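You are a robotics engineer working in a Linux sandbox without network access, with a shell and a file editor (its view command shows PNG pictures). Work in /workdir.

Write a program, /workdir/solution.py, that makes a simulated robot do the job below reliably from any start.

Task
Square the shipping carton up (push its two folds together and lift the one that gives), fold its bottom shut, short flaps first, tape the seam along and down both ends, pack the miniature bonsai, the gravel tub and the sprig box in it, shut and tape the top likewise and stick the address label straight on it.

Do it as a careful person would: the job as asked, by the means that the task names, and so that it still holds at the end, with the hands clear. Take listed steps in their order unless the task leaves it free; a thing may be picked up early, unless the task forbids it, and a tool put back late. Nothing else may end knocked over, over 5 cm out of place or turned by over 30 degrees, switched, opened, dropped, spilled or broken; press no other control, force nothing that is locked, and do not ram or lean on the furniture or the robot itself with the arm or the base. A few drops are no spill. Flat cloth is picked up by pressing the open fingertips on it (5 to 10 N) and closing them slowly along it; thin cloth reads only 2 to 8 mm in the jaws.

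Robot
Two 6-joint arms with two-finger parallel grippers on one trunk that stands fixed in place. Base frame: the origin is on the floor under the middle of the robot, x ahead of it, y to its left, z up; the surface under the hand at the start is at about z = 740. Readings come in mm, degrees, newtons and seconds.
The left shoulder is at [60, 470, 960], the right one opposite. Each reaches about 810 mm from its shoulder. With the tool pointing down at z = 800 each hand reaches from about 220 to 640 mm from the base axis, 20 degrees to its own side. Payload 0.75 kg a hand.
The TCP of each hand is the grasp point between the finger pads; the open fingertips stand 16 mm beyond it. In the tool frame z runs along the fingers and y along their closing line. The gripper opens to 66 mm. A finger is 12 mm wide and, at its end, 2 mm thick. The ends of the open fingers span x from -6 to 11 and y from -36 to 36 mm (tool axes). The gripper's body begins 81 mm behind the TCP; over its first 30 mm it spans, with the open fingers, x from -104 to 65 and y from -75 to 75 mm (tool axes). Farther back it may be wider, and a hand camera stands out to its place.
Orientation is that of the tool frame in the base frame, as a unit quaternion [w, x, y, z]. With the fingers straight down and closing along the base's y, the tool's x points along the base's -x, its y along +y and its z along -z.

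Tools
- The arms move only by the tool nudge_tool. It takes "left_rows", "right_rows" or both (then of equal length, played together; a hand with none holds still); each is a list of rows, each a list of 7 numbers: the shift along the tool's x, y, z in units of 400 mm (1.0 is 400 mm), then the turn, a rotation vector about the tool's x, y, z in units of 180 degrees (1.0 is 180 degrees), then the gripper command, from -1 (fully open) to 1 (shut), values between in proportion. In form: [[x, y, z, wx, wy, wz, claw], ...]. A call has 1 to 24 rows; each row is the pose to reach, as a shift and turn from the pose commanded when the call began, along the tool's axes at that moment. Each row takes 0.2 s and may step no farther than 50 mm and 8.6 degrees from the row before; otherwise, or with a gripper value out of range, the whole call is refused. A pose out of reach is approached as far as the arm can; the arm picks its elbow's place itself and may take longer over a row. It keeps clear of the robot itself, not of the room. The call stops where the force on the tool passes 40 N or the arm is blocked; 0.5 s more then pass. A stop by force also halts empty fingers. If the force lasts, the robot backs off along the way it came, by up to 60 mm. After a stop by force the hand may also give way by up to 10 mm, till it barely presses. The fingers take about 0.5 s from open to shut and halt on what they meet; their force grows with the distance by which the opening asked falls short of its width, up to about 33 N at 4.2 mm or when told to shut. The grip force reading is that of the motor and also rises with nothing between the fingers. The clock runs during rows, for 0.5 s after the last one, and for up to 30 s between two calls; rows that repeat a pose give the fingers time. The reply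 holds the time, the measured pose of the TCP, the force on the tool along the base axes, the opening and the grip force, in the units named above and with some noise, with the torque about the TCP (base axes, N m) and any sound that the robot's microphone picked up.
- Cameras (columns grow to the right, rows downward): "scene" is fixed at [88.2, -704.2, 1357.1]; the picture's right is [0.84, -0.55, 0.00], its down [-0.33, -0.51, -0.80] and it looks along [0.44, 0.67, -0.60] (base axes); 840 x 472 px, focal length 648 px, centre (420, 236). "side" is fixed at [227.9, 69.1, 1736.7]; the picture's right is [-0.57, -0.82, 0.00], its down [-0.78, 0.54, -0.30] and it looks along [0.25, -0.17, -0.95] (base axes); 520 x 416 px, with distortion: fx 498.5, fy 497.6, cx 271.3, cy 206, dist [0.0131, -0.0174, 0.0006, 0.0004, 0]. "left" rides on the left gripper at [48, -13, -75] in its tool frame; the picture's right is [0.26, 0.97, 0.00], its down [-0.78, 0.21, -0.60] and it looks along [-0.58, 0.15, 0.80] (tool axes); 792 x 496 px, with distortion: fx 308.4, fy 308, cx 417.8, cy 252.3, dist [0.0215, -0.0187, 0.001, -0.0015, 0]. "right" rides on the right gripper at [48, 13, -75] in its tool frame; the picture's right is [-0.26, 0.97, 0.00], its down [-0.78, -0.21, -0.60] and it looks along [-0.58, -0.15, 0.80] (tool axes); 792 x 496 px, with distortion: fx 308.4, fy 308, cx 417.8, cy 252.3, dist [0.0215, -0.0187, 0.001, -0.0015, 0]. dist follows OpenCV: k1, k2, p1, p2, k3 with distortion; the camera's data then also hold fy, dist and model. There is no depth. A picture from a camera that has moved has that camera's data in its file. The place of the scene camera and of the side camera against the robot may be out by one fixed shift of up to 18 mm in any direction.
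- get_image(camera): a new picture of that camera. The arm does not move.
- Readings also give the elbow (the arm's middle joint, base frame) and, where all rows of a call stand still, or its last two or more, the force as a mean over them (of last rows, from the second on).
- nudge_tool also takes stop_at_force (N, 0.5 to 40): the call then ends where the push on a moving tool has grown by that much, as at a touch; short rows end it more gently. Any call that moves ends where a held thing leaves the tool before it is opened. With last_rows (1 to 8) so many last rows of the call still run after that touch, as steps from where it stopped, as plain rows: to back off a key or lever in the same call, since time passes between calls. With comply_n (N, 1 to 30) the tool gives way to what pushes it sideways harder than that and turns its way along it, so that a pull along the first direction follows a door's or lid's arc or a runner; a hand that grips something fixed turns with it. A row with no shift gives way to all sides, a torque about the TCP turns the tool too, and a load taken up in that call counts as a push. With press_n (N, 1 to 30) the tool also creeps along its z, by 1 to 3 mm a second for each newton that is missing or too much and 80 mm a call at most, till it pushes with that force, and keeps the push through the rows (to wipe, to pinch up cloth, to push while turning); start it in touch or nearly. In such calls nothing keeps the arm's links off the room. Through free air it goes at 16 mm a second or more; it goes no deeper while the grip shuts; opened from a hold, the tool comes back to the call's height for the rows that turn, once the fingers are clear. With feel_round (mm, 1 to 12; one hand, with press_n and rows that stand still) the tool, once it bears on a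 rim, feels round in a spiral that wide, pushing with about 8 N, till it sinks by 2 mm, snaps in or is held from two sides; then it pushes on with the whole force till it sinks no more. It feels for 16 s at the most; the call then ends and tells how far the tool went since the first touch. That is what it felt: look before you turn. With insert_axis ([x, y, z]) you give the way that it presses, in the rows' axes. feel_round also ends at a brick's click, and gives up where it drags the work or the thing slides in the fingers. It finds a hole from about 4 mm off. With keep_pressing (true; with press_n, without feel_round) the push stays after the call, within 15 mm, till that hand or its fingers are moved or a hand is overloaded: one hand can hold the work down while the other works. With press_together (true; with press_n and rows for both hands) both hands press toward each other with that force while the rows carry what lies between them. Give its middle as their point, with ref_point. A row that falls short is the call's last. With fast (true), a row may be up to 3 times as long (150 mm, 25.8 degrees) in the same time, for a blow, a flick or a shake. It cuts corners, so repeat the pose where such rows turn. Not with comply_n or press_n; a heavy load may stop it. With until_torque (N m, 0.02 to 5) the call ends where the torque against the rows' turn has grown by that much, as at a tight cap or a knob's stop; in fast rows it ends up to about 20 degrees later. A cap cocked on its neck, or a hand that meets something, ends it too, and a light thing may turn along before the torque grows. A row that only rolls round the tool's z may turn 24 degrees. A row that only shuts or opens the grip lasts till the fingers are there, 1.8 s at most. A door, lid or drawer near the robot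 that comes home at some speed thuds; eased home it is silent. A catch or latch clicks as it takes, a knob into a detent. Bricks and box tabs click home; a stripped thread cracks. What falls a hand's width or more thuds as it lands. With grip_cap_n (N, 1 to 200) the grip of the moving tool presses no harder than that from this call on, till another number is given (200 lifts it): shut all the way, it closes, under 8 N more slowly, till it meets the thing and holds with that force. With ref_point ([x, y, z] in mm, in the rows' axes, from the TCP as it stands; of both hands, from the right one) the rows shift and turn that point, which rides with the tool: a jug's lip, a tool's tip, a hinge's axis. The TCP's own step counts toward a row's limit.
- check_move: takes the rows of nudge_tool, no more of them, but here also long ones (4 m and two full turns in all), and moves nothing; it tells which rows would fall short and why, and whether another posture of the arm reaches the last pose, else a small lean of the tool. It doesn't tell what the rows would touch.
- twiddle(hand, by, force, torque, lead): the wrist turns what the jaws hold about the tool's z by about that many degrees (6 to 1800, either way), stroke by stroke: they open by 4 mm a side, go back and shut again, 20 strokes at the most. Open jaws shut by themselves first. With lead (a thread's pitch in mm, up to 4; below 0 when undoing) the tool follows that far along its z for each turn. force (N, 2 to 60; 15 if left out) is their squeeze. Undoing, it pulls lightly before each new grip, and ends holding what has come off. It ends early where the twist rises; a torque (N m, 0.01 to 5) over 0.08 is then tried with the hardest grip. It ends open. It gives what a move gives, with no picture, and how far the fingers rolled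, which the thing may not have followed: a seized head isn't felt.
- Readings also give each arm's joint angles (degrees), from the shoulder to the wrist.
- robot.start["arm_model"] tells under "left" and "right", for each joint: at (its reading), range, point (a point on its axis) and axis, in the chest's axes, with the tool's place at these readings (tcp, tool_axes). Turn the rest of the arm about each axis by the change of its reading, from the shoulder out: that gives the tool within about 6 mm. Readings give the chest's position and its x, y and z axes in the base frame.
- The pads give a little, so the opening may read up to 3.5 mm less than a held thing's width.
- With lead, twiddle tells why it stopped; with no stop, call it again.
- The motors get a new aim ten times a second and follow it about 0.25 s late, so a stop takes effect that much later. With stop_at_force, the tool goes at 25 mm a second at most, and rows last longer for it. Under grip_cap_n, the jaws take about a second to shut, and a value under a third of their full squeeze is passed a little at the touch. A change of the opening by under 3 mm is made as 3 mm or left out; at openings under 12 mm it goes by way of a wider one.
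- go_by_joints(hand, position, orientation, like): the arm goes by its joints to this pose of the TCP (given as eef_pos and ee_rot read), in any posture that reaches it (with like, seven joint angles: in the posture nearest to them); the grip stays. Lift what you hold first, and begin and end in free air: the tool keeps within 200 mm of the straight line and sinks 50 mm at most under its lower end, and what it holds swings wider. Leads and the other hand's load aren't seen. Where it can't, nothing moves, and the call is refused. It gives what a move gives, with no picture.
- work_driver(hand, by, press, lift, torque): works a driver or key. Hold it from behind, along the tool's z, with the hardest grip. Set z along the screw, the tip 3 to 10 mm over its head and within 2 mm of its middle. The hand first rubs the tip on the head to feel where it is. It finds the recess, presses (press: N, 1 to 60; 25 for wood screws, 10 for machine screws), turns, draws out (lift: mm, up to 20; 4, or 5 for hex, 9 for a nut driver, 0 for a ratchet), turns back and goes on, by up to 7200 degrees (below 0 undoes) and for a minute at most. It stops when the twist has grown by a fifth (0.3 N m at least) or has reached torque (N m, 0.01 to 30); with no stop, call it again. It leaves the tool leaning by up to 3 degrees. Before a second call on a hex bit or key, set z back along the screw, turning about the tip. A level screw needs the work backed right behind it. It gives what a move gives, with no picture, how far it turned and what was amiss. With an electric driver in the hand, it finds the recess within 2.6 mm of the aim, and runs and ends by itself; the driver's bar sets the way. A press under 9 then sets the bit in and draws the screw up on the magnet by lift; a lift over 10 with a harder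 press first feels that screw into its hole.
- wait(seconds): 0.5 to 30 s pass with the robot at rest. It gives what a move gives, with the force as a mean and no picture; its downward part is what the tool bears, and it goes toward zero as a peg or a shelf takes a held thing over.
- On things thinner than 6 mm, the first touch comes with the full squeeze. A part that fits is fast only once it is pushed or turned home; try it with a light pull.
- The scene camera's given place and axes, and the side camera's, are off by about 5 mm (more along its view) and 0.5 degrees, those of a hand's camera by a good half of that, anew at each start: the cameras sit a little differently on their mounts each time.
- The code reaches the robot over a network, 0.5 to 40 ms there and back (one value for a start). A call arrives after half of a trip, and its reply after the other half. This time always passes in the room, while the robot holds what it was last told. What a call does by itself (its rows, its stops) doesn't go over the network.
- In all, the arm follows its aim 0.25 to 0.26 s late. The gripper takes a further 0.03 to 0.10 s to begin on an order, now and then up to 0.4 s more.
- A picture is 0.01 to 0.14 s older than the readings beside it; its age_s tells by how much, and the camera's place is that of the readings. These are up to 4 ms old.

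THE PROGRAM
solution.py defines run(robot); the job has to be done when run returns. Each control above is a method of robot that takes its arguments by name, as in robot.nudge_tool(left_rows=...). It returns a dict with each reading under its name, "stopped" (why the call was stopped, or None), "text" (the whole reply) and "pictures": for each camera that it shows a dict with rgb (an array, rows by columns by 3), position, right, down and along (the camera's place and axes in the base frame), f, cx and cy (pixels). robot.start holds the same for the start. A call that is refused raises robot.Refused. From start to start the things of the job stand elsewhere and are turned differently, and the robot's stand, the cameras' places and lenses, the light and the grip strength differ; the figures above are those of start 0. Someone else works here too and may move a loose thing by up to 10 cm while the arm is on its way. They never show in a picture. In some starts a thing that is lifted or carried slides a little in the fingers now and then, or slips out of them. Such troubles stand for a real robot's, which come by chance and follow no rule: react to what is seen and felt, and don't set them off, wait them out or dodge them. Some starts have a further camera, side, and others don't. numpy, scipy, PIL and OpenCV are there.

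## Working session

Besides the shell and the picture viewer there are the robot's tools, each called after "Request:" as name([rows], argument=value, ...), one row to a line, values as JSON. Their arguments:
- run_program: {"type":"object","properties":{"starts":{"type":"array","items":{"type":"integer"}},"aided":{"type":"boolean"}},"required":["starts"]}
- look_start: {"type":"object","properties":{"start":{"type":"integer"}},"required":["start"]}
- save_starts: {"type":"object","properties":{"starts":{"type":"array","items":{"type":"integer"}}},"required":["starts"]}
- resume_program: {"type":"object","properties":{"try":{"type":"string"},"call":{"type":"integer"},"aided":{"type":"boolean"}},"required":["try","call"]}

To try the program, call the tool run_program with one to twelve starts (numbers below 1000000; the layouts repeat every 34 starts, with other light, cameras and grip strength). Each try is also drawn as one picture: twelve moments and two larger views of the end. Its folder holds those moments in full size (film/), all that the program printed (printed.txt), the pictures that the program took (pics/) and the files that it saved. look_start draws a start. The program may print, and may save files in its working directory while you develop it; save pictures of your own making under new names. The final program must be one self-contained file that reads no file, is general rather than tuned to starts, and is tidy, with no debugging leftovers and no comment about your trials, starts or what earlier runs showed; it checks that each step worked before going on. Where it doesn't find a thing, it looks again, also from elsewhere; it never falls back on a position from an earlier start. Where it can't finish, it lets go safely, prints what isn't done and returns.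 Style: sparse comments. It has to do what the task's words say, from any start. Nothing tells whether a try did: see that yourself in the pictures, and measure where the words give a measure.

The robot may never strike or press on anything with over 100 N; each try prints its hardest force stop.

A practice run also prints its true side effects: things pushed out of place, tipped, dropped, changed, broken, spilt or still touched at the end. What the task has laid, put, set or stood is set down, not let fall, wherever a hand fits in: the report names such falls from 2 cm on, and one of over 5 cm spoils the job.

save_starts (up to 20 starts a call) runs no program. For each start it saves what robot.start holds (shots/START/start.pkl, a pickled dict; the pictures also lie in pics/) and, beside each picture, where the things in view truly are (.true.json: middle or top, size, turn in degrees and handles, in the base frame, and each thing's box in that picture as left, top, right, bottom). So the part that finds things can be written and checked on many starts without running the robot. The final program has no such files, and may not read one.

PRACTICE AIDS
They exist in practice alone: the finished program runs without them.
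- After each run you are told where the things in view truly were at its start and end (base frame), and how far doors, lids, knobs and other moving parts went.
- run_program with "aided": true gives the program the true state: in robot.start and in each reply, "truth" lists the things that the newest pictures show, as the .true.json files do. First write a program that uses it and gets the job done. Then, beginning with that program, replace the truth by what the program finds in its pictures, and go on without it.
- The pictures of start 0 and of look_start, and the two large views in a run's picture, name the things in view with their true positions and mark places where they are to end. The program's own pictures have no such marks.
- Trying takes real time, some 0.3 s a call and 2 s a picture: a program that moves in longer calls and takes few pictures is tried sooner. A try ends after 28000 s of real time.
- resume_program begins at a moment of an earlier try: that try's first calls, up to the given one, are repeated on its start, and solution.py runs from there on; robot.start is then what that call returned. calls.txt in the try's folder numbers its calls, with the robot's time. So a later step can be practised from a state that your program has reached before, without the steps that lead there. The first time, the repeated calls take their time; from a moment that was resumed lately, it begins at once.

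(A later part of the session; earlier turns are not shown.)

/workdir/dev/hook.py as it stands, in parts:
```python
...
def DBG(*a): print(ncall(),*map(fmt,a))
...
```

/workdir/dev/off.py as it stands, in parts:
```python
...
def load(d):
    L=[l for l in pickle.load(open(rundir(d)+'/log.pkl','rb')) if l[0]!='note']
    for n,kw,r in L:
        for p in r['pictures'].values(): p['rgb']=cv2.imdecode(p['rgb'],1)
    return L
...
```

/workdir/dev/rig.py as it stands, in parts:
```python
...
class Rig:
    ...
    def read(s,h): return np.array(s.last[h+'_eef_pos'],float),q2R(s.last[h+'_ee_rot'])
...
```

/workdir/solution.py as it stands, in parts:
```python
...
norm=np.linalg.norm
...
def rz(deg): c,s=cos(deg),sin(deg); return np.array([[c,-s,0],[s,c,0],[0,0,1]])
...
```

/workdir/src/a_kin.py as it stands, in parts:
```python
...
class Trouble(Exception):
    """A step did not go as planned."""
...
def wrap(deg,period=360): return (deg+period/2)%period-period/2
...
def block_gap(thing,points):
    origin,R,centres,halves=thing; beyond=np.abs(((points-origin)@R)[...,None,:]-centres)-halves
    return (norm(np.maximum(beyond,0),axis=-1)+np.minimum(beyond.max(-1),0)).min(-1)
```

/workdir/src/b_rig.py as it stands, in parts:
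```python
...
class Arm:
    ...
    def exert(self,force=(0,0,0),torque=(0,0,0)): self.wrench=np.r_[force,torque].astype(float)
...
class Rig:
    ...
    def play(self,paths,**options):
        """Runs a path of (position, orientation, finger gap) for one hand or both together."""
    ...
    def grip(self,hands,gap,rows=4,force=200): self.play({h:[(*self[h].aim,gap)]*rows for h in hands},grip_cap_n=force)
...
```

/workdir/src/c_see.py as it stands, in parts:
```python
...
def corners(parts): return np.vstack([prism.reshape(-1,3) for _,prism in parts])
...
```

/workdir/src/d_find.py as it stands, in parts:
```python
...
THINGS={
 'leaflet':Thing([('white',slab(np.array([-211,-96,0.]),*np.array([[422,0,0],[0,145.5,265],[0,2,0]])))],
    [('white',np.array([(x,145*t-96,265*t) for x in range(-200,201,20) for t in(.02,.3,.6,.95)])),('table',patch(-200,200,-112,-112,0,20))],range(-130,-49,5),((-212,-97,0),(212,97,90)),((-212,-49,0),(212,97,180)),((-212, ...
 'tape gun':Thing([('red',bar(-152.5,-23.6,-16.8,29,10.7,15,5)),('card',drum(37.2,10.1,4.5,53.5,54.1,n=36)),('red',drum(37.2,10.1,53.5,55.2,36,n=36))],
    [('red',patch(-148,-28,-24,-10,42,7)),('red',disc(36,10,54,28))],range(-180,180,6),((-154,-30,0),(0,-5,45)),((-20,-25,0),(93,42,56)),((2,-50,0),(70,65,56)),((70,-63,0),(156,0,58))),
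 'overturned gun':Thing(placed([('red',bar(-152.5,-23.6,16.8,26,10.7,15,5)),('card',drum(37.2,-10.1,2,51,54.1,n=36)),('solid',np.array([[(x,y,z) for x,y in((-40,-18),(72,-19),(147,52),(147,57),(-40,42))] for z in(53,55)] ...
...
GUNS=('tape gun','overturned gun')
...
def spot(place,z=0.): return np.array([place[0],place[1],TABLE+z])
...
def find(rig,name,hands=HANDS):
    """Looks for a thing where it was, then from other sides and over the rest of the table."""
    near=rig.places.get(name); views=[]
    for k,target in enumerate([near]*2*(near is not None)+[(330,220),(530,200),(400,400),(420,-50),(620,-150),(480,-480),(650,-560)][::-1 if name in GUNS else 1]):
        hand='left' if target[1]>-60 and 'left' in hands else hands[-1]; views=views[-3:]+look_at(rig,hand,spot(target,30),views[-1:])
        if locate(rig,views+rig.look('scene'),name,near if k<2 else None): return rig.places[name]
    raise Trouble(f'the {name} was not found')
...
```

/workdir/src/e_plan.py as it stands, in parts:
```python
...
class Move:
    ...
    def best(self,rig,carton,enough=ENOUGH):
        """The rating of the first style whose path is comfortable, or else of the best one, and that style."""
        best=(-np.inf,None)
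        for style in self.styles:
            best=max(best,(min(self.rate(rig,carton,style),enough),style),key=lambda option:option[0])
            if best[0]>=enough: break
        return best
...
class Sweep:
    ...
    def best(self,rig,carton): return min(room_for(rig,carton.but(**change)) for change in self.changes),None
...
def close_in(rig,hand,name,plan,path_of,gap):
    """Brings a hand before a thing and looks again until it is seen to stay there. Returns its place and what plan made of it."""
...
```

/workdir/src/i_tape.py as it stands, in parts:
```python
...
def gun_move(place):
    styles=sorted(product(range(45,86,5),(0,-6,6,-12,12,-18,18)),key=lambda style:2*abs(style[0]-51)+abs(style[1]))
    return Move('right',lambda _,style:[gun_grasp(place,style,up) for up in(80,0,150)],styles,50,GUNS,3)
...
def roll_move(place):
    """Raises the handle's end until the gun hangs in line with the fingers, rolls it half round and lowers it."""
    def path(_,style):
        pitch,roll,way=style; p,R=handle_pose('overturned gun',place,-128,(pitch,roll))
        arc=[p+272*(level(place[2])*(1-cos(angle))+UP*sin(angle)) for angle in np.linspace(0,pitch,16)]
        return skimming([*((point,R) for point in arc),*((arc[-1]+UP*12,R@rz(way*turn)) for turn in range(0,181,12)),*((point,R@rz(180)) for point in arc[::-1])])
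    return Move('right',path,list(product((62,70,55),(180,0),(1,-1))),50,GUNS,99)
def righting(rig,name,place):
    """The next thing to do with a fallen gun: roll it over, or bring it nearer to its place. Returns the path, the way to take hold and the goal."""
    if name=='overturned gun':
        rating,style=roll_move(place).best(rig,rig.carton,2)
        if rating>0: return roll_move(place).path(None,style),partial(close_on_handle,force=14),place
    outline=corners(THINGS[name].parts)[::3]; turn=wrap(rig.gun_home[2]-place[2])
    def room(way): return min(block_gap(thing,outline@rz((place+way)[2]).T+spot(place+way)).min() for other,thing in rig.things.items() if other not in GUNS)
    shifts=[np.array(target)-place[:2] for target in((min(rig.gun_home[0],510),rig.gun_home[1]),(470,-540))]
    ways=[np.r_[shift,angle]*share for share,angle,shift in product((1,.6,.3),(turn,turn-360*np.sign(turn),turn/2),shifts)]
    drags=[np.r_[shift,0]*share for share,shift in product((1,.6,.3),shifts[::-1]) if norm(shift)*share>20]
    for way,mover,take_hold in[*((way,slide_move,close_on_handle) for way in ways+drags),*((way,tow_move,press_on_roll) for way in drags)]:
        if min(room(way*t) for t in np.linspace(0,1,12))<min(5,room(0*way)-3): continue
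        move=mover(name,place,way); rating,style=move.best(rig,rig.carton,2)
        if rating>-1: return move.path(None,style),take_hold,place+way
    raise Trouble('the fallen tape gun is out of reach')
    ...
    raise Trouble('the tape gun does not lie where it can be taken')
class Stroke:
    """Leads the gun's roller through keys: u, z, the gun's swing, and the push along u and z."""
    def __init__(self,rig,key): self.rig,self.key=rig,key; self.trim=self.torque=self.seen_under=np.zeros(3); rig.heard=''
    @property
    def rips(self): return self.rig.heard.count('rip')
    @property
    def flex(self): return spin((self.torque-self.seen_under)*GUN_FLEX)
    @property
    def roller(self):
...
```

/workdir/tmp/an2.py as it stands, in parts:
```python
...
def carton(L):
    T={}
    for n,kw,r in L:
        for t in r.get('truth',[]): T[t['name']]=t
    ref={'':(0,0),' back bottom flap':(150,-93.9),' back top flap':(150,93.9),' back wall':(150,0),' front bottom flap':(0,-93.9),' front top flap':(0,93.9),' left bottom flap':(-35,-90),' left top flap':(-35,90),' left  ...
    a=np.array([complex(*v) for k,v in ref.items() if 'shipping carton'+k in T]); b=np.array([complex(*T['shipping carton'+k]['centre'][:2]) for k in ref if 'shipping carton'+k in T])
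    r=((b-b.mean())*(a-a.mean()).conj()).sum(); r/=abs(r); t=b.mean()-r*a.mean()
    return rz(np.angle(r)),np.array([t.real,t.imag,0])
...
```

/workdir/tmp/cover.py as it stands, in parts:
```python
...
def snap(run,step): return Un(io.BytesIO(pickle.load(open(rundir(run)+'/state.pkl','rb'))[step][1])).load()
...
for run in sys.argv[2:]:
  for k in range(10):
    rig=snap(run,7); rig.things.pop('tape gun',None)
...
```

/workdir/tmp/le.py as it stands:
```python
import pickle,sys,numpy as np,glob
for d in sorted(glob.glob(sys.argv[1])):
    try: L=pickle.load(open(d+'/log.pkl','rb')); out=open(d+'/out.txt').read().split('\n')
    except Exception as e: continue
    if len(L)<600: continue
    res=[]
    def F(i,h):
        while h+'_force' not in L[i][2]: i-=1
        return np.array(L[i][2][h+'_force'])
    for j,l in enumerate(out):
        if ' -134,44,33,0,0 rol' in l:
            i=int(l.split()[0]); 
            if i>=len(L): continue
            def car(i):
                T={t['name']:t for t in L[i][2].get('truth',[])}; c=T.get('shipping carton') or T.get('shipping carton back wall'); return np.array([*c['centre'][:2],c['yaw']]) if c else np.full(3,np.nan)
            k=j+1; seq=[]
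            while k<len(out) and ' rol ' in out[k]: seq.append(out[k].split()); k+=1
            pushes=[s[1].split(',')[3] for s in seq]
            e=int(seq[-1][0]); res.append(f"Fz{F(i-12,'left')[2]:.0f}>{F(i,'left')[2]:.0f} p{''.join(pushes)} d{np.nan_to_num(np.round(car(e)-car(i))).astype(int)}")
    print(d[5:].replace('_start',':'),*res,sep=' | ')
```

```bash
cd /workdir && cat > tmp/cov2.py <<'E'
exec(open('/workdir/tmp/cover.py').read().split('rng=')[0])
for run in ('097_start19','097_start15'):
  rig=snap(run,7); rig.things.pop('tape gun',None); print(run,rig.places['leaflet'],rig.carton.x,rig.carton.y)
  for head in(-60,-30,0,30,60):
    print(head,' | '.join(' '.join('%3.0f/%2.0f'%(roll_move(np.array([x,y,head])).best(rig,rig.carton,9)[0],gun_move(np.array([x,y,head])).best(rig,rig.carton,2)[1][0]) for x in(420,470,520,570)) for y in(-480,-540,-600)))
E
python3 tmp/cov2.py; python3 - <<'E'
import json,glob
G=[]
for s in range(34):
    T={}
    for f in glob.glob(f'/workdir/shots/{s}/pics/*.true.json'):
        for t in json.load(open(f))['things']: T[t['name']]=t
    g=T.get('red tape gun'); G.append(g and (int(g['centre'][0]),int(g['centre'][1]),int(g['yaw'])))
print(G)
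E
```

```text
097_start19 [ 765.3 -220.4  -98.1] 379.2219170316604 -165.55363055996128
-60 -25/50 -38/50 -66/65 -30/50 |   9/50   3/50 -23/50   8/50 |   9/50   9/50   9/50   9/50
-30   7/50   9/50   6/50   9/50 |   3/50   9/50   9/50   9/50 |  -2/50   4/50   7/50   8/50
0 -32/50  -9/50  -6/50  -9/50 | -32/50  -2/50  -3/50  -3/50 | -32/50   4/50   5/50   3/50
30  -9/50   9/50   9/50 -22/80 |  -9/50   9/50   9/50   9/50 |  -9/50   9/50   9/50   9/50
60   9/50   9/50   9/75  -6/85 |   9/50   9/50   9/55   8/65 |   9/50   9/50   9/50   9/50
097_start15 [ 816.  -268.6  -81.1] 401.61429774702026 -175.83487088288214
-60 -18/50 -30/50 -67/65 -54/50 |   9/50   9/50 -27/50 -10/50 |   9/50   9/50   9/50   9/50
-30   7/50   9/50  -1/50   9/50 |   3/50   9/50   9/50   9/50 |  -2/50   4/50   7/50   8/50
0 -32/50  -9/50  -6/50  -4/50 | -32/50  -2/50  -3/50   1/50 | -32/50   4/50   5/50   4/50
30  -9/50   9/50   9/50   9/65 |  -9/50   9/50   9/50   9/50 |  -9/50   9/50   9/50   9/50
60   9/50   9/50   9/50   9/50 |   9/50   9/50   9/50   9/50 |   9/50   9/50   9/50   9/50
[None, None, None, None, None, None, None, (464, -456, 10), None, None, None, None, None, (586, -394, 0), None, None, None, None, None, None, None, None, None, None, None, None, None, None, None, None, None, None, None, None]
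```

```bash
cd /workdir/tmp && python3 - <<'E'
s=open('../src/i_tape.py').read()
a=s.index('def righting'); b=s.index('class Stroke')
new='''def workable(rig,name,place):
    """Whether a gun lying there can be rolled over or, if it is the right way up, be taken for taping."""
    rating,style=(gun_move if name=='tape gun' else roll_move)(place).best(rig,rig.carton,2)
    return rating>0 and(name!='tape gun' or style[0]<=55)
def righting(rig,name,place):
    """The next thing to do with a fallen gun: roll it over, or bring it nearer to a better place. Returns the path, the way to take hold and the goal."""
    if name=='overturned gun' and workable(rig,name,place): move=roll_move(place); return move.path(None,move.best(rig,rig.carton,2)[1]),partial(close_on_handle,force=14),place
    outline=corners(THINGS[name].parts)[::3]; x,y,head=rig.gun_home
    def room(way): return min(block_gap(thing,outline@rz((place+way)[2]).T+spot(place+way)).min() for other,thing in rig.things.items() if other not in GUNS)
    whole=[np.r_[goal[:2]-place[:2],wrap(goal[2]-place[2])] for goal in map(np.array,product((min(x,510),470),(y,-545),(head,30,-30))) if workable(rig,name,goal)]
    whole+=[way-[0,0,360*np.sign(way[2])] for way in whole]+[way*[1,1,.5] for way in whole]
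    turning=[way*share for share in(1,.6,.3) for way in whole]; straight=[way*[1,1,0] for way in turning if norm(way[:2])>20]
    for way,mover,take_hold in[*((way,slide_move,close_on_handle) for way in turning),*((way,tow_move,press_on_roll) for way in straight)]:
        if min(room(way*t) for t in np.linspace(0,1,12))<min(5,room(0*way)-3): continue
        move=mover(name,place,way); rating,style=move.best(rig,rig.carton,2)
        if rating>-1: return move.path(None,style),take_hold,place+way
    raise Trouble('the fallen tape gun is out of reach')
def right_gun(rig):
    """Gets a gun that has fallen to where it can be taken, and the right way up."""
    for _ in range(7):
        name=next(name for name in GUNS if name in rig.things)
        if name=='tape gun' and workable(rig,name,rig.places[name]): return
        place,_=close_in(rig,'right',name,lambda place:righting(rig,name,place),lambda place,planned:planned[0],50); path,take_hold,goal=righting(rig,name,place); DBG('right gun',name,place,goal)
        take_hold(rig,path[1]); del rig.things[name]; rig.places['tape gun']=goal
        rig.play({'right':path[2:-1]}); rig['right'].exert(); rig.grip(['right'],50); rig.move('right',*path[-1]); find(rig,'tape gun',('right',))
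    raise Trouble('the tape gun does not lie where it can be taken')
'''
open('../src/i_tape.py','w').write(s[:a]+new+s[b:])
E
cd ..; sed -i 's/for k in range(10):/for k in range(30):/' tmp/cover.py; (timeout 550 python3 -u tmp/cover.py 1 097_start15 097_start16 097_start17 097_start21 093_start31 > tmp/c1.txt 2>&1 &); timeout 550 python3 -u tmp/cover.py 2 097_start18 097_start19 097_start20 093_start7 093_start8 | cut -c1-200; sleep 15; cut -c1-200 tmp/c1.txt
```

```text
093_start8 ('tape gun', array([ 773., -528., -109.])) [ 612. -569.   10.] [] STUCK [ 773. -528. -109.]
149 150 28.59713864326477
150 150 31.84164834022522
```

```bash
cd /workdir && ./bd
```

```text
(no output)
```

Request:
run_program(starts=[14,22,23,24,25,26,27,28], aided=true)

```text
start 14: the program ran to its end; ended at 1363 s after 1172 calls; force stops 0; side effects: none; picture: runs/099_start14/film.png
truly, at the start (base frame, mm): shipping carton middle [476.0, -144.0, 742.0], turned -72.0 degrees; miniature bonsai middle [618.0, -74.0, 783.0], turned 147.0 degrees; shipping carton inside top [429.0, -160.0, 818.0], turned -72.0 degrees; gravel tub middle [438.0, 86.0, 771.0], turned 43.0 degrees; sprig box middle [326.0, 23.0, 757.0], turned -81.0 degrees; address label middle [595.0, 84.0, 815.0], turned -74.0 degrees; shipping carton front bottom flap middle [387.0, -174.0, 742.0], turned to 0.0 degrees (shut 90.0, open 0.0); shipping carton left bottom flap middle [380.0, -139.0, 748.0], turned to 0.0 degrees (shut 90.0, open 0.0); shipping carton back bottom flap middle [434.0, -316.0, 751.0], turned to 0.0 degrees (shut 90.0, open 0.0); shipping carton left wall middle [465.0, -111.0, 748.0], turned to 2.0 degrees (shut 90.0, open 0.0); shipping carton right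 bottom flap middle [449.0, -348.0, 744.0], turned to -0.0 degrees (shut 90.0, open 0.0); shipping carton back wall middle [523.0, -286.0, 751.0], turned to 178.0 degrees (shut 90.0, open 0.0); shipping carton right wall middle [534.0, -320.0, 744.0], turned to 2.0 degrees (shut 90.0, open 0.0); label feeder middle [620.0, 91.0, 777.0], turned -74.0 degrees; shipping carton left top flap middle [550.0, -82.0, 748.0], turned to 0.0 degrees (shut 90.0, open 0.0); shipping carton front top flap middle [565.0, -114.0, 742.0], turned to 0.0 degrees (shut 90.0, open 0.0)
truly, at the end (base frame, mm): shipping carton middle [425.0, -122.0, 797.0], turned -49.0 degrees; miniature bonsai middle [375.0, -179.0, 786.0], turned -21.0 degrees; shipping carton inside top [367.0, -172.0, 748.0], turned -49.0 degrees; sprig box middle [324.0, -125.0, 765.0], turned -50.0 degrees; address label middle [349.0, -187.0, 855.0], turned -140.0 degrees; shipping carton right top flap middle [415.0, -229.0, 849.0], turned to 89.9 degrees (shut 90.0, open 0.0); shipping carton back top flap middle [339.0, -198.0, 853.0], turned to 90.3 degrees (shut 90.0, open 0.0); shipping carton back wall middle [310.0, -223.0, 797.0], turned to 90.7 degrees (shut 90.0, open 0.0); shipping carton right wall middle [440.0, -258.0, 797.0], turned to 89.3 degrees (shut 90.0, open 0.0); shipping carton front top flap middle [396.0, -147.0, 853.0], turned to 90.2 degrees (shut 90.0, open 0.0); red tape gun middle [489.0, -571.0, 769.0], turned 24.0 degrees; shipping carton left top flap middle [320.0, -116.0, 849.0], turned to 89.9 degrees (shut 90.0, open 0.0); shipping carton back bottom flap middle [339.0, -198.0, 742.0], turned to 90.0 degrees (shut 90.0, open 0.0); shipping carton front bottom flap middle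 [396.0, -147.0, 742.0], turned to 90.0 degrees (shut 90.0, open 0.0); shipping carton left wall middle [295.0, -88.0, 797.0], turned to 89.3 degrees (shut 90.0, open 0.0); shipping carton left bottom flap middle [320.0, -116.0, 745.0], turned to 89.7 degrees (shut 90.0, open 0.0)
truly, parts that move: shipping carton front bottom flap turns from 90 (shut) to 0 (open) degrees: 0 at the start, -3.2 to 90.3 on the way, 90 at the end; shipping carton left bottom flap turns from 90 (shut) to 0 (open) degrees: 0 at the start, 0 to 141.3 on the way, 89.7 at the end; shipping carton back bottom flap turns from 90 (shut) to 0 (open) degrees: 0 at the start, -5.9 to 90.3 on the way, 90 at the end; shipping carton left wall turns from 90 (shut) to 0 (open) degrees: 2 at the start, 2 to 135 on the way, 89.3 at the end; shipping carton right bottom flap turns from 90 (shut) to 0 (open) degrees: -0 at the start, -0 to 141.1 on the way, 89.7 at the end; shipping carton back wall turns from 90 (shut) to 0 (open) degrees: 178 at the start, 45 to 178 on the way, 90.7 at the end; shipping carton right wall turns from 90 (shut) to 0 (open) degrees: 2 at the start, 2 to 135 on the way, 89.3 at the end; shipping carton left top flap turns from 90 (shut) to 0 (open) degrees: 0 at the start, 0 to 140.9 on the way, 89.9 at the end

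start 22: the program ran to its end; ended at 1241 s after 1028 calls; force stops 0; side effects: none; picture: runs/099_start22/film.png
truly, at the start (base frame, mm): shipping carton middle [357.0, -119.0, 742.0], turned -101.0 degrees; miniature bonsai middle [310.0, 230.0, 783.0], turned -176.0 degrees; shipping carton inside top [308.0, -109.0, 818.0], turned -101.0 degrees; gravel tub middle [318.0, 88.0, 771.0], turned -7.0 degrees; sprig box middle [412.0, 191.0, 757.0], turned -7.0 degrees; address label middle [557.0, 115.0, 815.0], turned -105.0 degrees; shipping carton left wall middle [364.0, -84.0, 748.0], turned to 2.0 degrees (shut 90.0, open 0.0); shipping carton left bottom flap middle [275.0, -67.0, 748.0], turned to 0.0 degrees (shut 90.0, open 0.0); shipping carton front bottom flap middle [265.0, -101.0, 742.0], turned to 0.0 degrees (shut 90.0, open 0.0); shipping carton left top flap middle [452.0, -102.0, 748.0], turned to 0.0 degrees (shut 90.0, open 0.0); shipping carton front top flap middle [449.0, -137.0, 742.0], turned to 0.0 degrees (shut 90.0, open 0.0); shipping carton back wall middle [328.0, -266.0, 751.0], turned to 178.0 degrees (shut 90.0, open 0.0); shipping carton back bottom flap middle [236.0, -248.0, 751.0], turned to 0.0 degrees (shut 90.0, open 0.0); shipping carton back top flap middle [420.0, -284.0, 751.0], turned to 0.0 degrees (shut 90.0, open 0.0); label feeder middle [582.0, 108.0, 777.0], turned -105.0 degrees; leaflet middle [720.0, -235.0, 873.0], turned -95.0 degrees
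truly, at the end (base frame, mm): shipping carton middle [435.0, -115.0, 797.0], turned -48.0 degrees; shipping carton inside top [378.0, -166.0, 748.0], turned -48.0 degrees; gravel tub middle [431.0, -226.0, 778.0], turned 80.0 degrees; sprig box middle [335.0, -120.0, 765.0], turned -51.0 degrees; address label middle [362.0, -178.0, 855.0], turned -137.0 degrees; shipping carton right top flap middle [427.0, -222.0, 849.0], turned to 90.0 degrees (shut 90.0, open 0.0); shipping carton back top flap middle [350.0, -193.0, 853.0], turned to 90.3 degrees (shut 90.0, open 0.0); shipping carton back wall middle [321.0, -218.0, 797.0], turned to 90.5 degrees (shut 90.0, open 0.0); shipping carton right wall middle [452.0, -250.0, 797.0], turned to 89.5 degrees (shut 90.0, open 0.0); red tape gun middle [404.0, -578.0, 769.0], turned 18.0 degrees; shipping carton front top flap middle [406.0, -140.0, 853.0], turned to 90.2 degrees (shut 90.0, open 0.0); shipping carton left top flap middle [329.0, -111.0, 849.0], turned to 90.0 degrees (shut 90.0, open 0.0); shipping carton back bottom flap middle [350.0, -193.0, 742.0], turned to 90.0 degrees (shut 90.0, open 0.0); shipping carton front bottom flap middle [406.0, -140.0, 742.0], turned to 90.0 degrees (shut 90.0, open 0.0); shipping carton left wall middle [303.0, -83.0, 797.0], turned to 89.5 degrees (shut 90.0, open 0.0); shipping carton left bottom flap middle [329.0, -111.0, 745.0], turned to 89.7 degrees (shut 90.0, open 0.0)
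truly, parts that move: shipping carton left wall turns from 90 (shut) to 0 (open) degrees: 2 at the start, 2 to 134.6 on the way, 89.5 at the end; shipping carton left bottom flap turns from 90 (shut) to 0 (open) degrees: 0 at the start, 0 to 140.8 on the way, 89.7 at the end; shipping carton front bottom flap turns from 90 (shut) to 0 (open) degrees: 0 at the start, -4.4 to 90.3 on the way, 90 at the end; shipping carton left top flap turns from 90 (shut) to 0 (open) degrees: 0 at the start, 0 to 141.2 on the way, 90 at the end; shipping carton front top flap turns from 90 (shut) to 0 (open) degrees: 0 at the start, -45.4 to 90.3 on the way, 90.2 at the end; shipping carton back wall turns from 90 (shut) to 0 (open) degrees: 178 at the start, 45.4 to 178 on the way, 90.5 at the end; shipping carton back bottom flap turns from 90 (shut) to 0 (open) degrees: 0 at the start, -5.7 to 90.3 on the way, 90 at the end; shipping carton back top flap turns from 90 (shut) to 0 (open) degrees: 0 at the start, -45.2 to 90.3 on the way, 90.3 at the end

start 23: the program ran to its end; ended at 1262 s after 1067 calls; force stops 0; side effects: none; picture: runs/099_start23/film.png
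truly, at the start (base frame, mm): shipping carton middle [471.0, -132.0, 742.0], turned -77.0 degrees; miniature bonsai middle [326.0, 75.0, 783.0], turned -23.0 degrees; shipping carton inside top [423.0, -143.0, 818.0], turned -77.0 degrees; gravel tub middle [458.0, 290.0, 771.0], turned 137.0 degrees; sprig box middle [354.0, 254.0, 757.0], turned -112.0 degrees; address label middle [598.0, 164.0, 815.0], turned -89.0 degrees; shipping carton left bottom flap middle [376.0, -117.0, 748.0], turned to 0.0 degrees (shut 90.0, open 0.0); shipping carton front bottom flap middle [380.0, -153.0, 742.0], turned to 0.0 degrees (shut 90.0, open 0.0); shipping carton left wall middle [463.0, -97.0, 748.0], turned to 2.0 degrees (shut 90.0, open 0.0); shipping carton back bottom flap middle [413.0, -299.0, 751.0], turned to 0.0 degrees (shut 90.0, open 0.0); shipping carton right bottom flap middle [425.0, -332.0, 744.0], turned to -0.0 degrees (shut 90.0, open 0.0); shipping carton back wall middle [505.0, -278.0, 751.0], turned to 178.0 degrees (shut 90.0, open 0.0); shipping carton left top flap middle [551.0, -77.0, 748.0], turned to 0.0 degrees (shut 90.0, open 0.0); shipping carton front top flap middle [563.0, -111.0, 742.0], turned to 0.0 degrees (shut 90.0, open 0.0); shipping carton right wall middle [512.0, -312.0, 744.0], turned to 2.0 degrees (shut 90.0, open 0.0); label feeder middle [624.0, 165.0, 777.0], turned -89.0 degrees
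truly, at the end (base frame, mm): miniature bonsai middle [387.0, -179.0, 786.0], turned 153.0 degrees; gravel tub middle [432.0, -231.0, 778.0], turned -70.0 degrees; sprig box middle [337.0, -125.0, 765.0], turned 130.0 degrees; address label middle [363.0, -186.0, 855.0], turned -140.0 degrees; shipping carton right top flap middle [427.0, -230.0, 849.0], turned to 90.0 degrees (shut 90.0, open 0.0); shipping carton back top flap middle [350.0, -199.0, 853.0], turned to 90.3 degrees (shut 90.0, open 0.0); shipping carton back wall middle [321.0, -224.0, 797.0], turned to 90.6 degrees (shut 90.0, open 0.0); shipping carton right wall middle [452.0, -259.0, 797.0], turned to 89.4 degrees (shut 90.0, open 0.0); red tape gun middle [498.0, -498.0, 769.0], turned -2.0 degrees; shipping carton front top flap middle [408.0, -148.0, 853.0], turned to 90.2 degrees (shut 90.0, open 0.0); shipping carton left top flap middle [331.0, -118.0, 849.0], turned to 90.0 degrees (shut 90.0, open 0.0); shipping carton back bottom flap middle [350.0, -199.0, 742.0], turned to 90.0 degrees (shut 90.0, open 0.0); shipping carton front bottom flap middle [408.0, -148.0, 742.0], turned to 90.0 degrees (shut 90.0, open 0.0); shipping carton left wall middle [306.0, -89.0, 797.0], turned to 89.4 degrees (shut 90.0, open 0.0); shipping carton left bottom flap middle [331.0, -118.0, 745.0], turned to 89.7 degrees (shut 90.0, open 0.0)
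truly, parts that move: shipping carton left bottom flap turns from 90 (shut) to 0 (open) degrees: 0 at the start, 0 to 141.5 on the way, 89.7 at the end; shipping carton front bottom flap turns from 90 (shut) to 0 (open) degrees: 0 at the start, -4.1 to 90.3 on the way, 90 at the end; shipping carton left wall turns from 90 (shut) to 0 (open) degrees: 2 at the start, 2 to 135 on the way, 89.4 at the end; shipping carton back bottom flap turns from 90 (shut) to 0 (open) degrees: 0 at the start, -6.1 to 90.3 on the way, 90 at the end; shipping carton right bottom flap turns from 90 (shut) to 0 (open) degrees: -0 at the start, -0.1 to 140.9 on the way, 89.7 at the end; shipping carton back wall turns from 90 (shut) to 0 (open) degrees: 178 at the start, 45 to 178 on the way, 90.6 at the end; shipping carton left top flap turns from 90 (shut) to 0 (open) degrees: 0 at the start, 0 to 141.6 on the way, 90 at the end; shipping carton front top flap turns from 90 (shut) to 0 (open) degrees: 0 at the start, -44.6 to 90.3 on the way, 90.2 at the end

start 24: the program ran to its end; ended at 1336 s after 1139 calls; force stops 0; side effects: none; picture: runs/099_start24/film.png
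truly, at the start (base frame, mm): shipping carton middle [405.0, -145.0, 742.0], turned -79.0 degrees; miniature bonsai middle [573.0, 261.0, 783.0], turned -52.0 degrees; shipping carton inside top [356.0, -154.0, 818.0], turned -79.0 degrees; gravel tub middle [466.0, 97.0, 771.0], turned -175.0 degrees; sprig box middle [371.0, 109.0, 757.0], turned 163.0 degrees; address label middle [585.0, 114.0, 815.0], turned -114.0 degrees; shipping carton left bottom flap middle [310.0, -127.0, 748.0], turned to 0.0 degrees (shut 90.0, open 0.0); shipping carton front bottom flap middle [313.0, -162.0, 742.0], turned to 0.0 degrees (shut 90.0, open 0.0); shipping carton left wall middle [399.0, -110.0, 748.0], turned to 2.0 degrees (shut 90.0, open 0.0); medium roof middle [660.0, 885.0, 749.0], turned -90.0 degrees; shipping carton back bottom flap middle [340.0, -309.0, 751.0], turned to 0.0 degrees (shut 90.0, open 0.0); shipping carton left top flap middle [487.0, -94.0, 748.0], turned to 0.0 degrees (shut 90.0, open 0.0); shipping carton front top flap middle [497.0, -127.0, 742.0], turned to 0.0 degrees (shut 90.0, open 0.0); shipping carton back wall middle [433.0, -292.0, 751.0], turned to 178.0 degrees (shut 90.0, open 0.0); large roof middle [750.0, 795.0, 751.0], turned -90.0 degrees; pagoda plinth middle [750.0, 885.0, 757.0], turned -90.0 degrees
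truly, at the end (base frame, mm): shipping carton middle [432.0, -119.0, 797.0], turned -48.0 degrees; miniature bonsai middle [383.0, -178.0, 786.0], turned 101.0 degrees; shipping carton inside top [375.0, -171.0, 748.0], turned -48.0 degrees; gravel tub middle [430.0, -227.0, 778.0], turned -11.0 degrees; sprig box middle [333.0, -126.0, 765.0], turned 131.0 degrees; address label middle [358.0, -181.0, 855.0], turned -138.0 degrees; shipping carton right top flap middle [425.0, -226.0, 849.0], turned to 89.9 degrees (shut 90.0, open 0.0); shipping carton back top flap middle [348.0, -198.0, 853.0], turned to 90.3 degrees (shut 90.0, open 0.0); shipping carton back wall middle [319.0, -224.0, 797.0], turned to 90.7 degrees (shut 90.0, open 0.0); shipping carton right wall middle [451.0, -254.0, 797.0], turned to 89.3 degrees (shut 90.0, open 0.0); shipping carton front top flap middle [404.0, -145.0, 853.0], turned to 90.2 degrees (shut 90.0, open 0.0); red tape gun middle [513.0, -486.0, 769.0], turned -2.0 degrees; shipping carton left top flap middle [326.0, -117.0, 849.0], turned to 89.9 degrees (shut 90.0, open 0.0); shipping carton back bottom flap middle [348.0, -198.0, 742.0], turned to 90.0 degrees (shut 90.0, open 0.0); shipping carton front bottom flap middle [404.0, -145.0, 742.0], turned to 90.0 degrees (shut 90.0, open 0.0); shipping carton left wall middle [300.0, -89.0, 797.0], turned to 89.3 degrees (shut 90.0, open 0.0)
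truly, parts that move: shipping carton left bottom flap turns from 90 (shut) to 0 (open) degrees: 0 at the start, 0 to 141.3 on the way, 89.7 at the end; shipping carton front bottom flap turns from 90 (shut) to 0 (open) degrees: 0 at the start, -2 to 90.3 on the way, 90 at the end; shipping carton left wall turns from 90 (shut) to 0 (open) degrees: 2 at the start, 2 to 132.8 on the way, 89.3 at the end; shipping carton back bottom flap turns from 90 (shut) to 0 (open) degrees: 0 at the start, -5.3 to 90.2 on the way, 90 at the end; shipping carton left top flap turns from 90 (shut) to 0 (open) degrees: 0 at the start, 0 to 140.7 on the way, 89.9 at the end; shipping carton front top flap turns from 90 (shut) to 0 (open) degrees: 0 at the start, -43.5 to 90.3 on the way, 90.2 at the end; shipping carton back wall turns from 90 (shut) to 0 (open) degrees: 178 at the start, 47.2 to 178 on the way, 90.7 at the end; shipping carton back top flap turns from 90 (shut) to 0 (open) degrees: 0 at the start, -44.2 to 90.3 on the way, 90.3 at the end

start 25: the program ran to its end; ended at 1617 s after 1358 calls; force stops 0; side effects: none; picture: runs/099_start25/film.png
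truly, at the start (base frame, mm): shipping carton middle [444.0, -36.0, 742.0], turned -66.0 degrees; miniature bonsai middle [597.0, 117.0, 783.0], turned -108.0 degrees; shipping carton inside top [399.0, -56.0, 818.0], turned -66.0 degrees; gravel tub middle [386.0, 292.0, 771.0], turned 151.0 degrees; sprig box middle [349.0, 172.0, 757.0], turned -178.0 degrees; address label middle [587.0, 261.0, 815.0], turned -111.0 degrees; shipping carton left bottom flap middle [348.0, -40.0, 748.0], turned to 0.0 degrees (shut 90.0, open 0.0); shipping carton front bottom flap middle [358.0, -74.0, 742.0], turned to 0.0 degrees (shut 90.0, open 0.0); shipping carton left wall middle [430.0, -4.0, 748.0], turned to 2.0 degrees (shut 90.0, open 0.0); shipping carton back bottom flap middle [419.0, -211.0, 751.0], turned to 0.0 degrees (shut 90.0, open 0.0); shipping carton back wall middle [505.0, -173.0, 751.0], turned to 178.0 degrees (shut 90.0, open 0.0); shipping carton right bottom flap middle [437.0, -241.0, 744.0], turned to -0.0 degrees (shut 90.0, open 0.0); shipping carton left top flap middle [512.0, 33.0, 748.0], turned to 0.0 degrees (shut 90.0, open 0.0); shipping carton right wall middle [520.0, -205.0, 744.0], turned to 2.0 degrees (shut 90.0, open 0.0); shipping carton front top flap middle [530.0, 3.0, 742.0], turned to 0.0 degrees (shut 90.0, open 0.0); shipping carton back top flap middle [591.0, -134.0, 751.0], turned to 0.0 degrees (shut 90.0, open 0.0)
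truly, at the end (base frame, mm): miniature bonsai middle [386.0, -178.0, 786.0], turned -134.0 degrees; gravel tub middle [434.0, -227.0, 778.0], turned -59.0 degrees; sprig box middle [337.0, -123.0, 765.0], turned 129.0 degrees; address label middle [364.0, -181.0, 855.0], turned -138.0 degrees; shipping carton right top flap middle [429.0, -224.0, 849.0], turned to 90.0 degrees (shut 90.0, open 0.0); shipping carton back top flap middle [351.0, -195.0, 853.0], turned to 90.3 degrees (shut 90.0, open 0.0); red tape gun middle [456.0, -450.0, 769.0], turned 9.0 degrees; shipping carton back wall middle [323.0, -221.0, 797.0], turned to 90.5 degrees (shut 90.0, open 0.0); shipping carton right wall middle [454.0, -253.0, 797.0], turned to 89.5 degrees (shut 90.0, open 0.0); shipping carton front top flap middle [408.0, -143.0, 853.0], turned to 90.2 degrees (shut 90.0, open 0.0); shipping carton left top flap middle [331.0, -114.0, 849.0], turned to 90.0 degrees (shut 90.0, open 0.0); shipping carton back bottom flap middle [351.0, -195.0, 742.0], turned to 90.0 degrees (shut 90.0, open 0.0); shipping carton front bottom flap middle [408.0, -143.0, 742.0], turned to 90.0 degrees (shut 90.0, open 0.0); shipping carton left wall middle [305.0, -86.0, 797.0], turned to 89.5 degrees (shut 90.0, open 0.0); label feeder middle [611.0, 252.0, 777.0], turned -111.0 degrees; shipping carton left bottom flap middle [331.0, -114.0, 745.0], turned to 89.7 degrees (shut 90.0, open 0.0)
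truly, parts that move: shipping carton left bottom flap turns from 90 (shut) to 0 (open) degrees: 0 at the start, 0 to 141.2 on the way, 89.7 at the end; shipping carton front bottom flap turns from 90 (shut) to 0 (open) degrees: 0 at the start, -3.1 to 90.3 on the way, 90 at the end; shipping carton left wall turns from 90 (shut) to 0 (open) degrees: 2 at the start, 2 to 132.8 on the way, 89.5 at the end; shipping carton back bottom flap turns from 90 (shut) to 0 (open) degrees: 0 at the start, -6.8 to 90.3 on the way, 90 at the end; shipping carton back wall turns from 90 (shut) to 0 (open) degrees: 178 at the start, 47.2 to 178 on the way, 90.5 at the end; shipping carton right bottom flap turns from 90 (shut) to 0 (open) degrees: -0 at the start, -1.3 to 141.2 on the way, 89.7 at the end; shipping carton left top flap turns from 90 (shut) to 0 (open) degrees: 0 at the start, 0 to 141.6 on the way, 90 at the end; shipping carton right wall turns from 90 (shut) to 0 (open) degrees: 2 at the start, 2 to 132.8 on the way, 89.5 at the end

start 26: the program ran to its end; ended at 1515 s after 1302 calls; force stops 0; side effects: none; picture: runs/099_start26/film.png
truly, at the start (base frame, mm): shipping carton middle [536.0, -219.0, 742.0], turned -94.0 degrees; miniature bonsai middle [299.0, -10.0, 783.0], turned 30.0 degrees; shipping carton inside top [486.0, -216.0, 818.0], turned -94.0 degrees; gravel tub middle [360.0, 81.0, 771.0], turned 124.0 degrees; sprig box middle [495.0, -29.0, 757.0], turned -11.0 degrees; address label middle [547.0, 102.0, 815.0], turned -93.0 degrees; label feeder middle [573.0, 101.0, 777.0], turned -93.0 degrees; shipping carton left bottom flap middle [448.0, -179.0, 748.0], turned to 0.0 degrees (shut 90.0, open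 0.0); shipping carton front bottom flap middle [442.0, -213.0, 742.0], turned to 0.0 degrees (shut 90.0, open 0.0); shipping carton back bottom flap middle [433.0, -363.0, 751.0], turned to 0.0 degrees (shut 90.0, open 0.0); shipping carton left wall middle [538.0, -184.0, 748.0], turned to 2.0 degrees (shut 90.0, open 0.0); shipping carton right bottom flap middle [434.0, -398.0, 744.0], turned to -0.0 degrees (shut 90.0, open 0.0); shipping carton back wall middle [526.0, -369.0, 751.0], turned to 178.0 degrees (shut 90.0, open 0.0)
truly, at the end (base frame, mm): shipping carton middle [446.0, -122.0, 797.0], turned -48.0 degrees; miniature bonsai middle [395.0, -183.0, 786.0], turned 144.0 degrees; shipping carton inside top [389.0, -174.0, 748.0], turned -48.0 degrees; gravel tub middle [442.0, -233.0, 778.0], turned -41.0 degrees; sprig box middle [344.0, -130.0, 765.0], turned 130.0 degrees; address label middle [369.0, -185.0, 855.0], turned -138.0 degrees; shipping carton right top flap middle [438.0, -229.0, 849.0], turned to 89.9 degrees (shut 90.0, open 0.0); shipping carton back top flap middle [361.0, -201.0, 853.0], turned to 90.2 degrees (shut 90.0, open 0.0); shipping carton back wall middle [333.0, -227.0, 797.0], turned to 90.6 degrees (shut 90.0, open 0.0); shipping carton right wall middle [464.0, -257.0, 797.0], turned to 89.4 degrees (shut 90.0, open 0.0); shipping carton front top flap middle [417.0, -148.0, 853.0], turned to 90.2 degrees (shut 90.0, open 0.0); shipping carton left top flap middle [340.0, -120.0, 849.0], turned to 89.9 degrees (shut 90.0, open 0.0); shipping carton back bottom flap middle [361.0, -201.0, 742.0], turned to 90.0 degrees (shut 90.0, open 0.0); red tape gun middle [533.0, -584.0, 769.0], turned 11.0 degrees; shipping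 carton left wall middle [314.0, -92.0, 797.0], turned to 89.4 degrees (shut 90.0, open 0.0); shipping carton front bottom flap middle [417.0, -148.0, 742.0], turned to 90.0 degrees (shut 90.0, open 0.0)
truly, parts that move: shipping carton left bottom flap turns from 90 (shut) to 0 (open) degrees: 0 at the start, 0 to 141.1 on the way, 89.7 at the end; shipping carton front bottom flap turns from 90 (shut) to 0 (open) degrees: 0 at the start, -4.3 to 90.3 on the way, 90 at the end; shipping carton back bottom flap turns from 90 (shut) to 0 (open) degrees: 0 at the start, -4.5 to 90.3 on the way, 90 at the end; shipping carton left wall turns from 90 (shut) to 0 (open) degrees: 2 at the start, 2 to 133.5 on the way, 89.4 at the end; shipping carton right bottom flap turns from 90 (shut) to 0 (open) degrees: -0 at the start, -0.7 to 140.8 on the way, 89.7 at the end; shipping carton back wall turns from 90 (shut) to 0 (open) degrees: 178 at the start, 46.5 to 178 on the way, 90.6 at the end; shipping carton right wall turns from 90 (shut) to 0 (open) degrees: 2 at the start, 2 to 133.5 on the way, 89.4 at the end; shipping carton right top flap turns from 90 (shut) to 0 (open) degrees: -0 at the start, -0.2 to 102.2 on the way, 89.9 at the end

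start 27: the program ran to its end; ended at 1369 s after 1183 calls; force stops 0; side effects: none; picture: runs/099_start27/film.png
truly, at the start (base frame, mm): shipping carton middle [405.0, -197.0, 742.0], turned -90.0 degrees; miniature bonsai middle [561.0, -34.0, 783.0], turned 139.0 degrees; shipping carton inside top [356.0, -197.0, 818.0], turned -90.0 degrees; gravel tub middle [317.0, 118.0, 771.0], turned -7.0 degrees; sprig box middle [378.0, -8.0, 757.0], turned 18.0 degrees; address label middle [496.0, 87.0, 815.0], turned -81.0 degrees; label feeder middle [522.0, 91.0, 777.0], turned -81.0 degrees; shipping carton back bottom flap middle [312.0, -347.0, 751.0], turned to 0.0 degrees (shut 90.0, open 0.0); shipping carton front bottom flap middle [311.0, -197.0, 742.0], turned to 0.0 degrees (shut 90.0, open 0.0); shipping carton left bottom flap middle [315.0, -162.0, 748.0], turned to 0.0 degrees (shut 90.0, open 0.0); shipping carton back wall middle [406.0, -347.0, 751.0], turned to 178.0 degrees (shut 90.0, open 0.0); shipping carton left wall middle [405.0, -162.0, 748.0], turned to 2.0 degrees (shut 90.0, open 0.0); shipping carton left top flap middle [495.0, -161.0, 748.0], turned to 0.0 degrees (shut 90.0, open 0.0); shipping carton back top flap middle [499.0, -346.0, 751.0], turned to 0.0 degrees (shut 90.0, open 0.0); shipping carton front top flap middle [499.0, -197.0, 742.0], turned to 0.0 degrees (shut 90.0, open 0.0)
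truly, at the end (base frame, mm): shipping carton middle [431.0, -125.0, 797.0], turned -50.0 degrees; miniature bonsai middle [379.0, -182.0, 786.0], turned -64.0 degrees; shipping carton inside top [372.0, -174.0, 748.0], turned -50.0 degrees; gravel tub middle [428.0, -235.0, 778.0], turned 139.0 degrees; sprig box middle [330.0, -129.0, 765.0], turned -52.0 degrees; address label middle [357.0, -193.0, 855.0], turned -141.0 degrees; shipping carton right top flap middle [420.0, -231.0, 849.0], turned to 90.0 degrees (shut 90.0, open 0.0); shipping carton back top flap middle [343.0, -200.0, 853.0], turned to 90.3 degrees (shut 90.0, open 0.0); shipping carton back wall middle [314.0, -225.0, 797.0], turned to 90.5 degrees (shut 90.0, open 0.0); shipping carton right wall middle [444.0, -261.0, 797.0], turned to 89.5 degrees (shut 90.0, open 0.0); shipping carton front top flap middle [402.0, -150.0, 853.0], turned to 90.3 degrees (shut 90.0, open 0.0); shipping carton left top flap middle [325.0, -118.0, 849.0], turned to 90.0 degrees (shut 90.0, open 0.0); red tape gun middle [480.0, -620.0, 769.0], turned 32.0 degrees; shipping carton back bottom flap middle [343.0, -200.0, 742.0], turned to 90.0 degrees (shut 90.0, open 0.0); shipping carton front bottom flap middle [402.0, -150.0, 742.0], turned to 90.0 degrees (shut 90.0, open 0.0); shipping carton left wall middle [301.0, -89.0, 797.0], turned to 89.5 degrees (shut 90.0, open 0.0)
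truly, parts that move: shipping carton back bottom flap turns from 90 (shut) to 0 (open) degrees: 0 at the start, -4.1 to 90.3 on the way, 90 at the end; shipping carton front bottom flap turns from 90 (shut) to 0 (open) degrees: 0 at the start, -3.5 to 90.3 on the way, 90 at the end; shipping carton left bottom flap turns from 90 (shut) to 0 (open) degrees: 0 at the start, 0 to 141.5 on the way, 89.7 at the end; shipping carton back wall turns from 90 (shut) to 0 (open) degrees: 178 at the start, 46.6 to 178 on the way, 90.5 at the end; shipping carton left wall turns from 90 (shut) to 0 (open) degrees: 2 at the start, 2 to 133.4 on the way, 89.5 at the end; shipping carton left top flap turns from 90 (shut) to 0 (open) degrees: 0 at the start, 0 to 141.1 on the way, 90 at the end; shipping carton back top flap turns from 90 (shut) to 0 (open) degrees: 0 at the start, -44 to 90.3 on the way, 90.3 at the end; shipping carton front top flap turns from 90 (shut) to 0 (open) degrees: 0 at the start, -44.6 to 90.3 on the way, 90.3 at the end

start 28: the program ran to its end; ended at 1470 s after 1296 calls; force stops 0; side effects: none; picture: runs/099_start28/film.png
truly, at the start (base frame, mm): shipping carton middle [397.0, -230.0, 742.0], turned -93.0 degrees; miniature bonsai middle [422.0, -22.0, 783.0], turned 123.0 degrees; shipping carton inside top [347.0, -227.0, 818.0], turned -93.0 degrees; gravel tub middle [349.0, 168.0, 771.0], turned 180.0 degrees; sprig box middle [312.0, 10.0, 757.0], turned -19.0 degrees; address label middle [589.0, 32.0, 815.0], turned -102.0 degrees; shipping carton front bottom flap middle [303.0, -225.0, 742.0], turned to 0.0 degrees (shut 90.0, open 0.0); shipping carton left bottom flap middle [309.0, -190.0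, 748.0], turned to 0.0 degrees (shut 90.0, open 0.0); label feeder middle [614.0, 27.0, 777.0], turned -102.0 degrees; shipping carton back bottom flap middle [296.0, -375.0, 751.0], turned to 0.0 degrees (shut 90.0, open 0.0); shipping carton left wall middle [399.0, -195.0, 748.0], turned to 2.0 degrees (shut 90.0, open 0.0); shipping carton back wall middle [390.0, -379.0, 751.0], turned to 178.0 degrees (shut 90.0, open 0.0); shipping carton left top flap middle [488.0, -199.0, 748.0], turned to 0.0 degrees (shut 90.0, open 0.0); shipping carton front top flap middle [491.0, -234.0, 742.0], turned to 0.0 degrees (shut 90.0, open 0.0); shipping carton back top flap middle [483.0, -384.0, 751.0], turned to 0.0 degrees (shut 90.0, open 0.0)
truly, at the end (base frame, mm): shipping carton middle [437.0, -127.0, 797.0], turned -50.0 degrees; miniature bonsai middle [386.0, -183.0, 786.0], turned -54.0 degrees; shipping carton inside top [378.0, -177.0, 748.0], turned -50.0 degrees; gravel tub middle [431.0, -234.0, 778.0], turned 5.0 degrees; sprig box middle [337.0, -129.0, 765.0], turned -50.0 degrees; address label middle [363.0, -190.0, 855.0], turned -140.0 degrees; shipping carton right top flap middle [426.0, -234.0, 849.0], turned to 90.0 degrees (shut 90.0, open 0.0); shipping carton back top flap middle [350.0, -203.0, 853.0], turned to 90.3 degrees (shut 90.0, open 0.0); shipping carton back wall middle [321.0, -228.0, 797.0], turned to 90.7 degrees (shut 90.0, open 0.0); shipping carton right wall middle [451.0, -262.0, 797.0], turned to 89.3 degrees (shut 90.0, open 0.0); shipping carton front top flap middle [408.0, -152.0, 853.0], turned to 90.2 degrees (shut 90.0, open 0.0); shipping carton left top flap middle [331.0, -121.0, 849.0], turned to 90.0 degrees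 (shut 90.0, open 0.0); shipping carton back bottom flap middle [350.0, -203.0, 742.0], turned to 90.0 degrees (shut 90.0, open 0.0); shipping carton front bottom flap middle [408.0, -152.0, 742.0], turned to 90.0 degrees (shut 90.0, open 0.0); shipping carton left wall middle [306.0, -92.0, 797.0], turned to 89.3 degrees (shut 90.0, open 0.0); shipping carton left bottom flap middle [331.0, -121.0, 745.0], turned to 89.7 degrees (shut 90.0, open 0.0)
truly, parts that move: shipping carton front bottom flap turns from 90 (shut) to 0 (open) degrees: 0 at the start, -3.4 to 90.3 on the way, 90 at the end; shipping carton left bottom flap turns from 90 (shut) to 0 (open) degrees: 0 at the start, 0 to 140.9 on the way, 89.7 at the end; shipping carton back bottom flap turns from 90 (shut) to 0 (open) degrees: 0 at the start, -6 to 90.3 on the way, 90 at the end; shipping carton left wall turns from 90 (shut) to 0 (open) degrees: 2 at the start, 2 to 134.6 on the way, 89.3 at the end; shipping carton back wall turns from 90 (shut) to 0 (open) degrees: 178 at the start, 45.4 to 178 on the way, 90.7 at the end; shipping carton left top flap turns from 90 (shut) to 0 (open) degrees: 0 at the start, -1.2 to 141.3 on the way, 90 at the end; shipping carton front top flap turns from 90 (shut) to 0 (open) degrees: 0 at the start, -45.8 to 90.3 on the way, 90.2 at the end; shipping carton back top flap turns from 90 (shut) to 0 (open) degrees: 0 at the start, -44.6 to 90.3 on the way, 90.3 at the end
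```

```bash
cd /workdir && for s in 14 22 23 24 25 26 27 28; do echo "== $s"; ./out 099_start$s 'Trouble|^[a-z_]+:[0-9]|review|Not done|not found|right gun' 170 | grep -v '^#' | head -16; done; python3 tmp/le.py 'runs/099_start*'
```

```text
== 14
Trouble in the step "tape the top": stopped in row 14 (right hand): the held thing left the tool; the commanded pose is now the measured one
tape:1393 lay_tape:1223 travel:293 play:204 check:213
892 review <376,-176,-49.2 s90.4B 90,90,53,53> 96 |T 370,-178 y-50 t90 kt52 ft53 lt88 lw89 rt88
895 not found tape gun 656,-488,114 21 680,-490,122 88 3,3,3 |T 672,-494,769 y121 t0
898 not found tape gun 656,-488,114 22 680,-491,122 80 3,3,3 |T 672,-494,769 y121 t0
904 right gun tape gun 680,-492,122 489,-571,122
== 22
== 23
== 24
Trouble in the step "tape the bottom": the carton has slid out of reach
tape:1392
389 review <372,-173,-48.4 s88.1 90,90,50,48> 90 |T 374,-174 y-48 t90 kb49 fb49 ft2 lb88 lw88 rb88
692 not found gravel tub 475,410,0 61 473,400,0.2 45 0.5,0.5,2.6 |T 473,399,771 y-142 t0
== 25
Trouble in the step "tape the bottom": the tape gun is stuck
tape:1393 lay_tape:1226 tape_seam:1208 through:1190
514 review <354,-147,-49.5 s87.3 95,95,90,95> 89 |T 352,-144 y-50 t90 kb90 fb90 lb90 lw87 rb90
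Trouble in the step "tape the bottom": stopped in row 4 (right hand): the held thing left the tool; the commanded pose is now the measured one
tape:1393 take_gun:1114 move:220 play:204 check:213
602 review <366,-185,-46.1 s87.3 95,95,85,90> 84 |T 364,-184 y-46 t90 kb90 fb90 ft2 lb90 lw87 rb90
== 26
Trouble in the step "make room for the carton": stopped in row 2 (left hand): the held thing left the tool; the commanded pose is now the measured one
make_room:818 play:204 check:213
104 review <525,-216,-93.4 s1.6L 0,0,0,0> 98 |T 536,-219 y-94 t0 lw2
Trouble in the step "tape the top": stopped in row 13 (right hand): the held thing left the tool; the commanded pose is now the measured one
tape:1393 lay_tape:1223 travel:293 play:204 check:213
1021 review <379,-175,-47.8 s89.9B 90,90,53,54> 96 |T 390,-177 y-48 t90 kt52 ft53 lt88 lw89 rt88
1027 right gun tape gun 642,-496,116 510,-579,116
== 27
Trouble in the step "tape the top": stopped in row 14 (right hand): the held thing left the tool; the commanded pose is now the measured one
tape:1393 lay_tape:1223 travel:293 play:204 check:213
863 review <378,-174,-49.8 s90.5B 90,90,52,53> 97 |T 372,-178 y-50 t90 kt52 ft53 lt88 lw90 rt87
870 right gun tape gun 657,-528,132 482,-620,132
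886 right gun tape gun 488,-617,132 482,-620,33
== 28
Trouble in the step "tape the bottom": the tape did not take
tape:1393 lay_tape:1226
553 review <407,-169,-37.3 s89.2 95,95,89,90> 93 |T 402,-171 y-38 t90 kb90 fb90 ft1 lb90 lt-1 lw89 rb90
099:14 | Fz16>20 p246887 d[0 0 0] | Fz16>22 p2468887 d[0 0 0]
099:22 | Fz18>22 p246887 d[0 0 0] | Fz19>24 p246887 d[0 0 0]
099:23 | Fz19>21 p2887 d[ 0 -1  0] | Fz20>24 p2468887 d[0 0 0]
099:24 | Fz11>20 p246887 d[21 -6  7] | Fz17>12 p246887 d[0 0 0]
099:25 | Fz20>20 p246887 d[ 9 -1  3] | Fz19>24 p246887 d[0 0 0]
099:26 | Fz18>15 p246887 d[16 -6  6] | Fz17>14 p24887 d[0 0 0]
099:27 | Fz13>24 p246887 d[ 1 -1  0] | Fz20>24 p2468887 d[0 0 0]
099:28 | Fz16>17 p2468024 d[ 39 -10  13] | Fz18>20 p2468887 d[11 -4  4] | Fz18>22 p24887 d[0 0 0]
```

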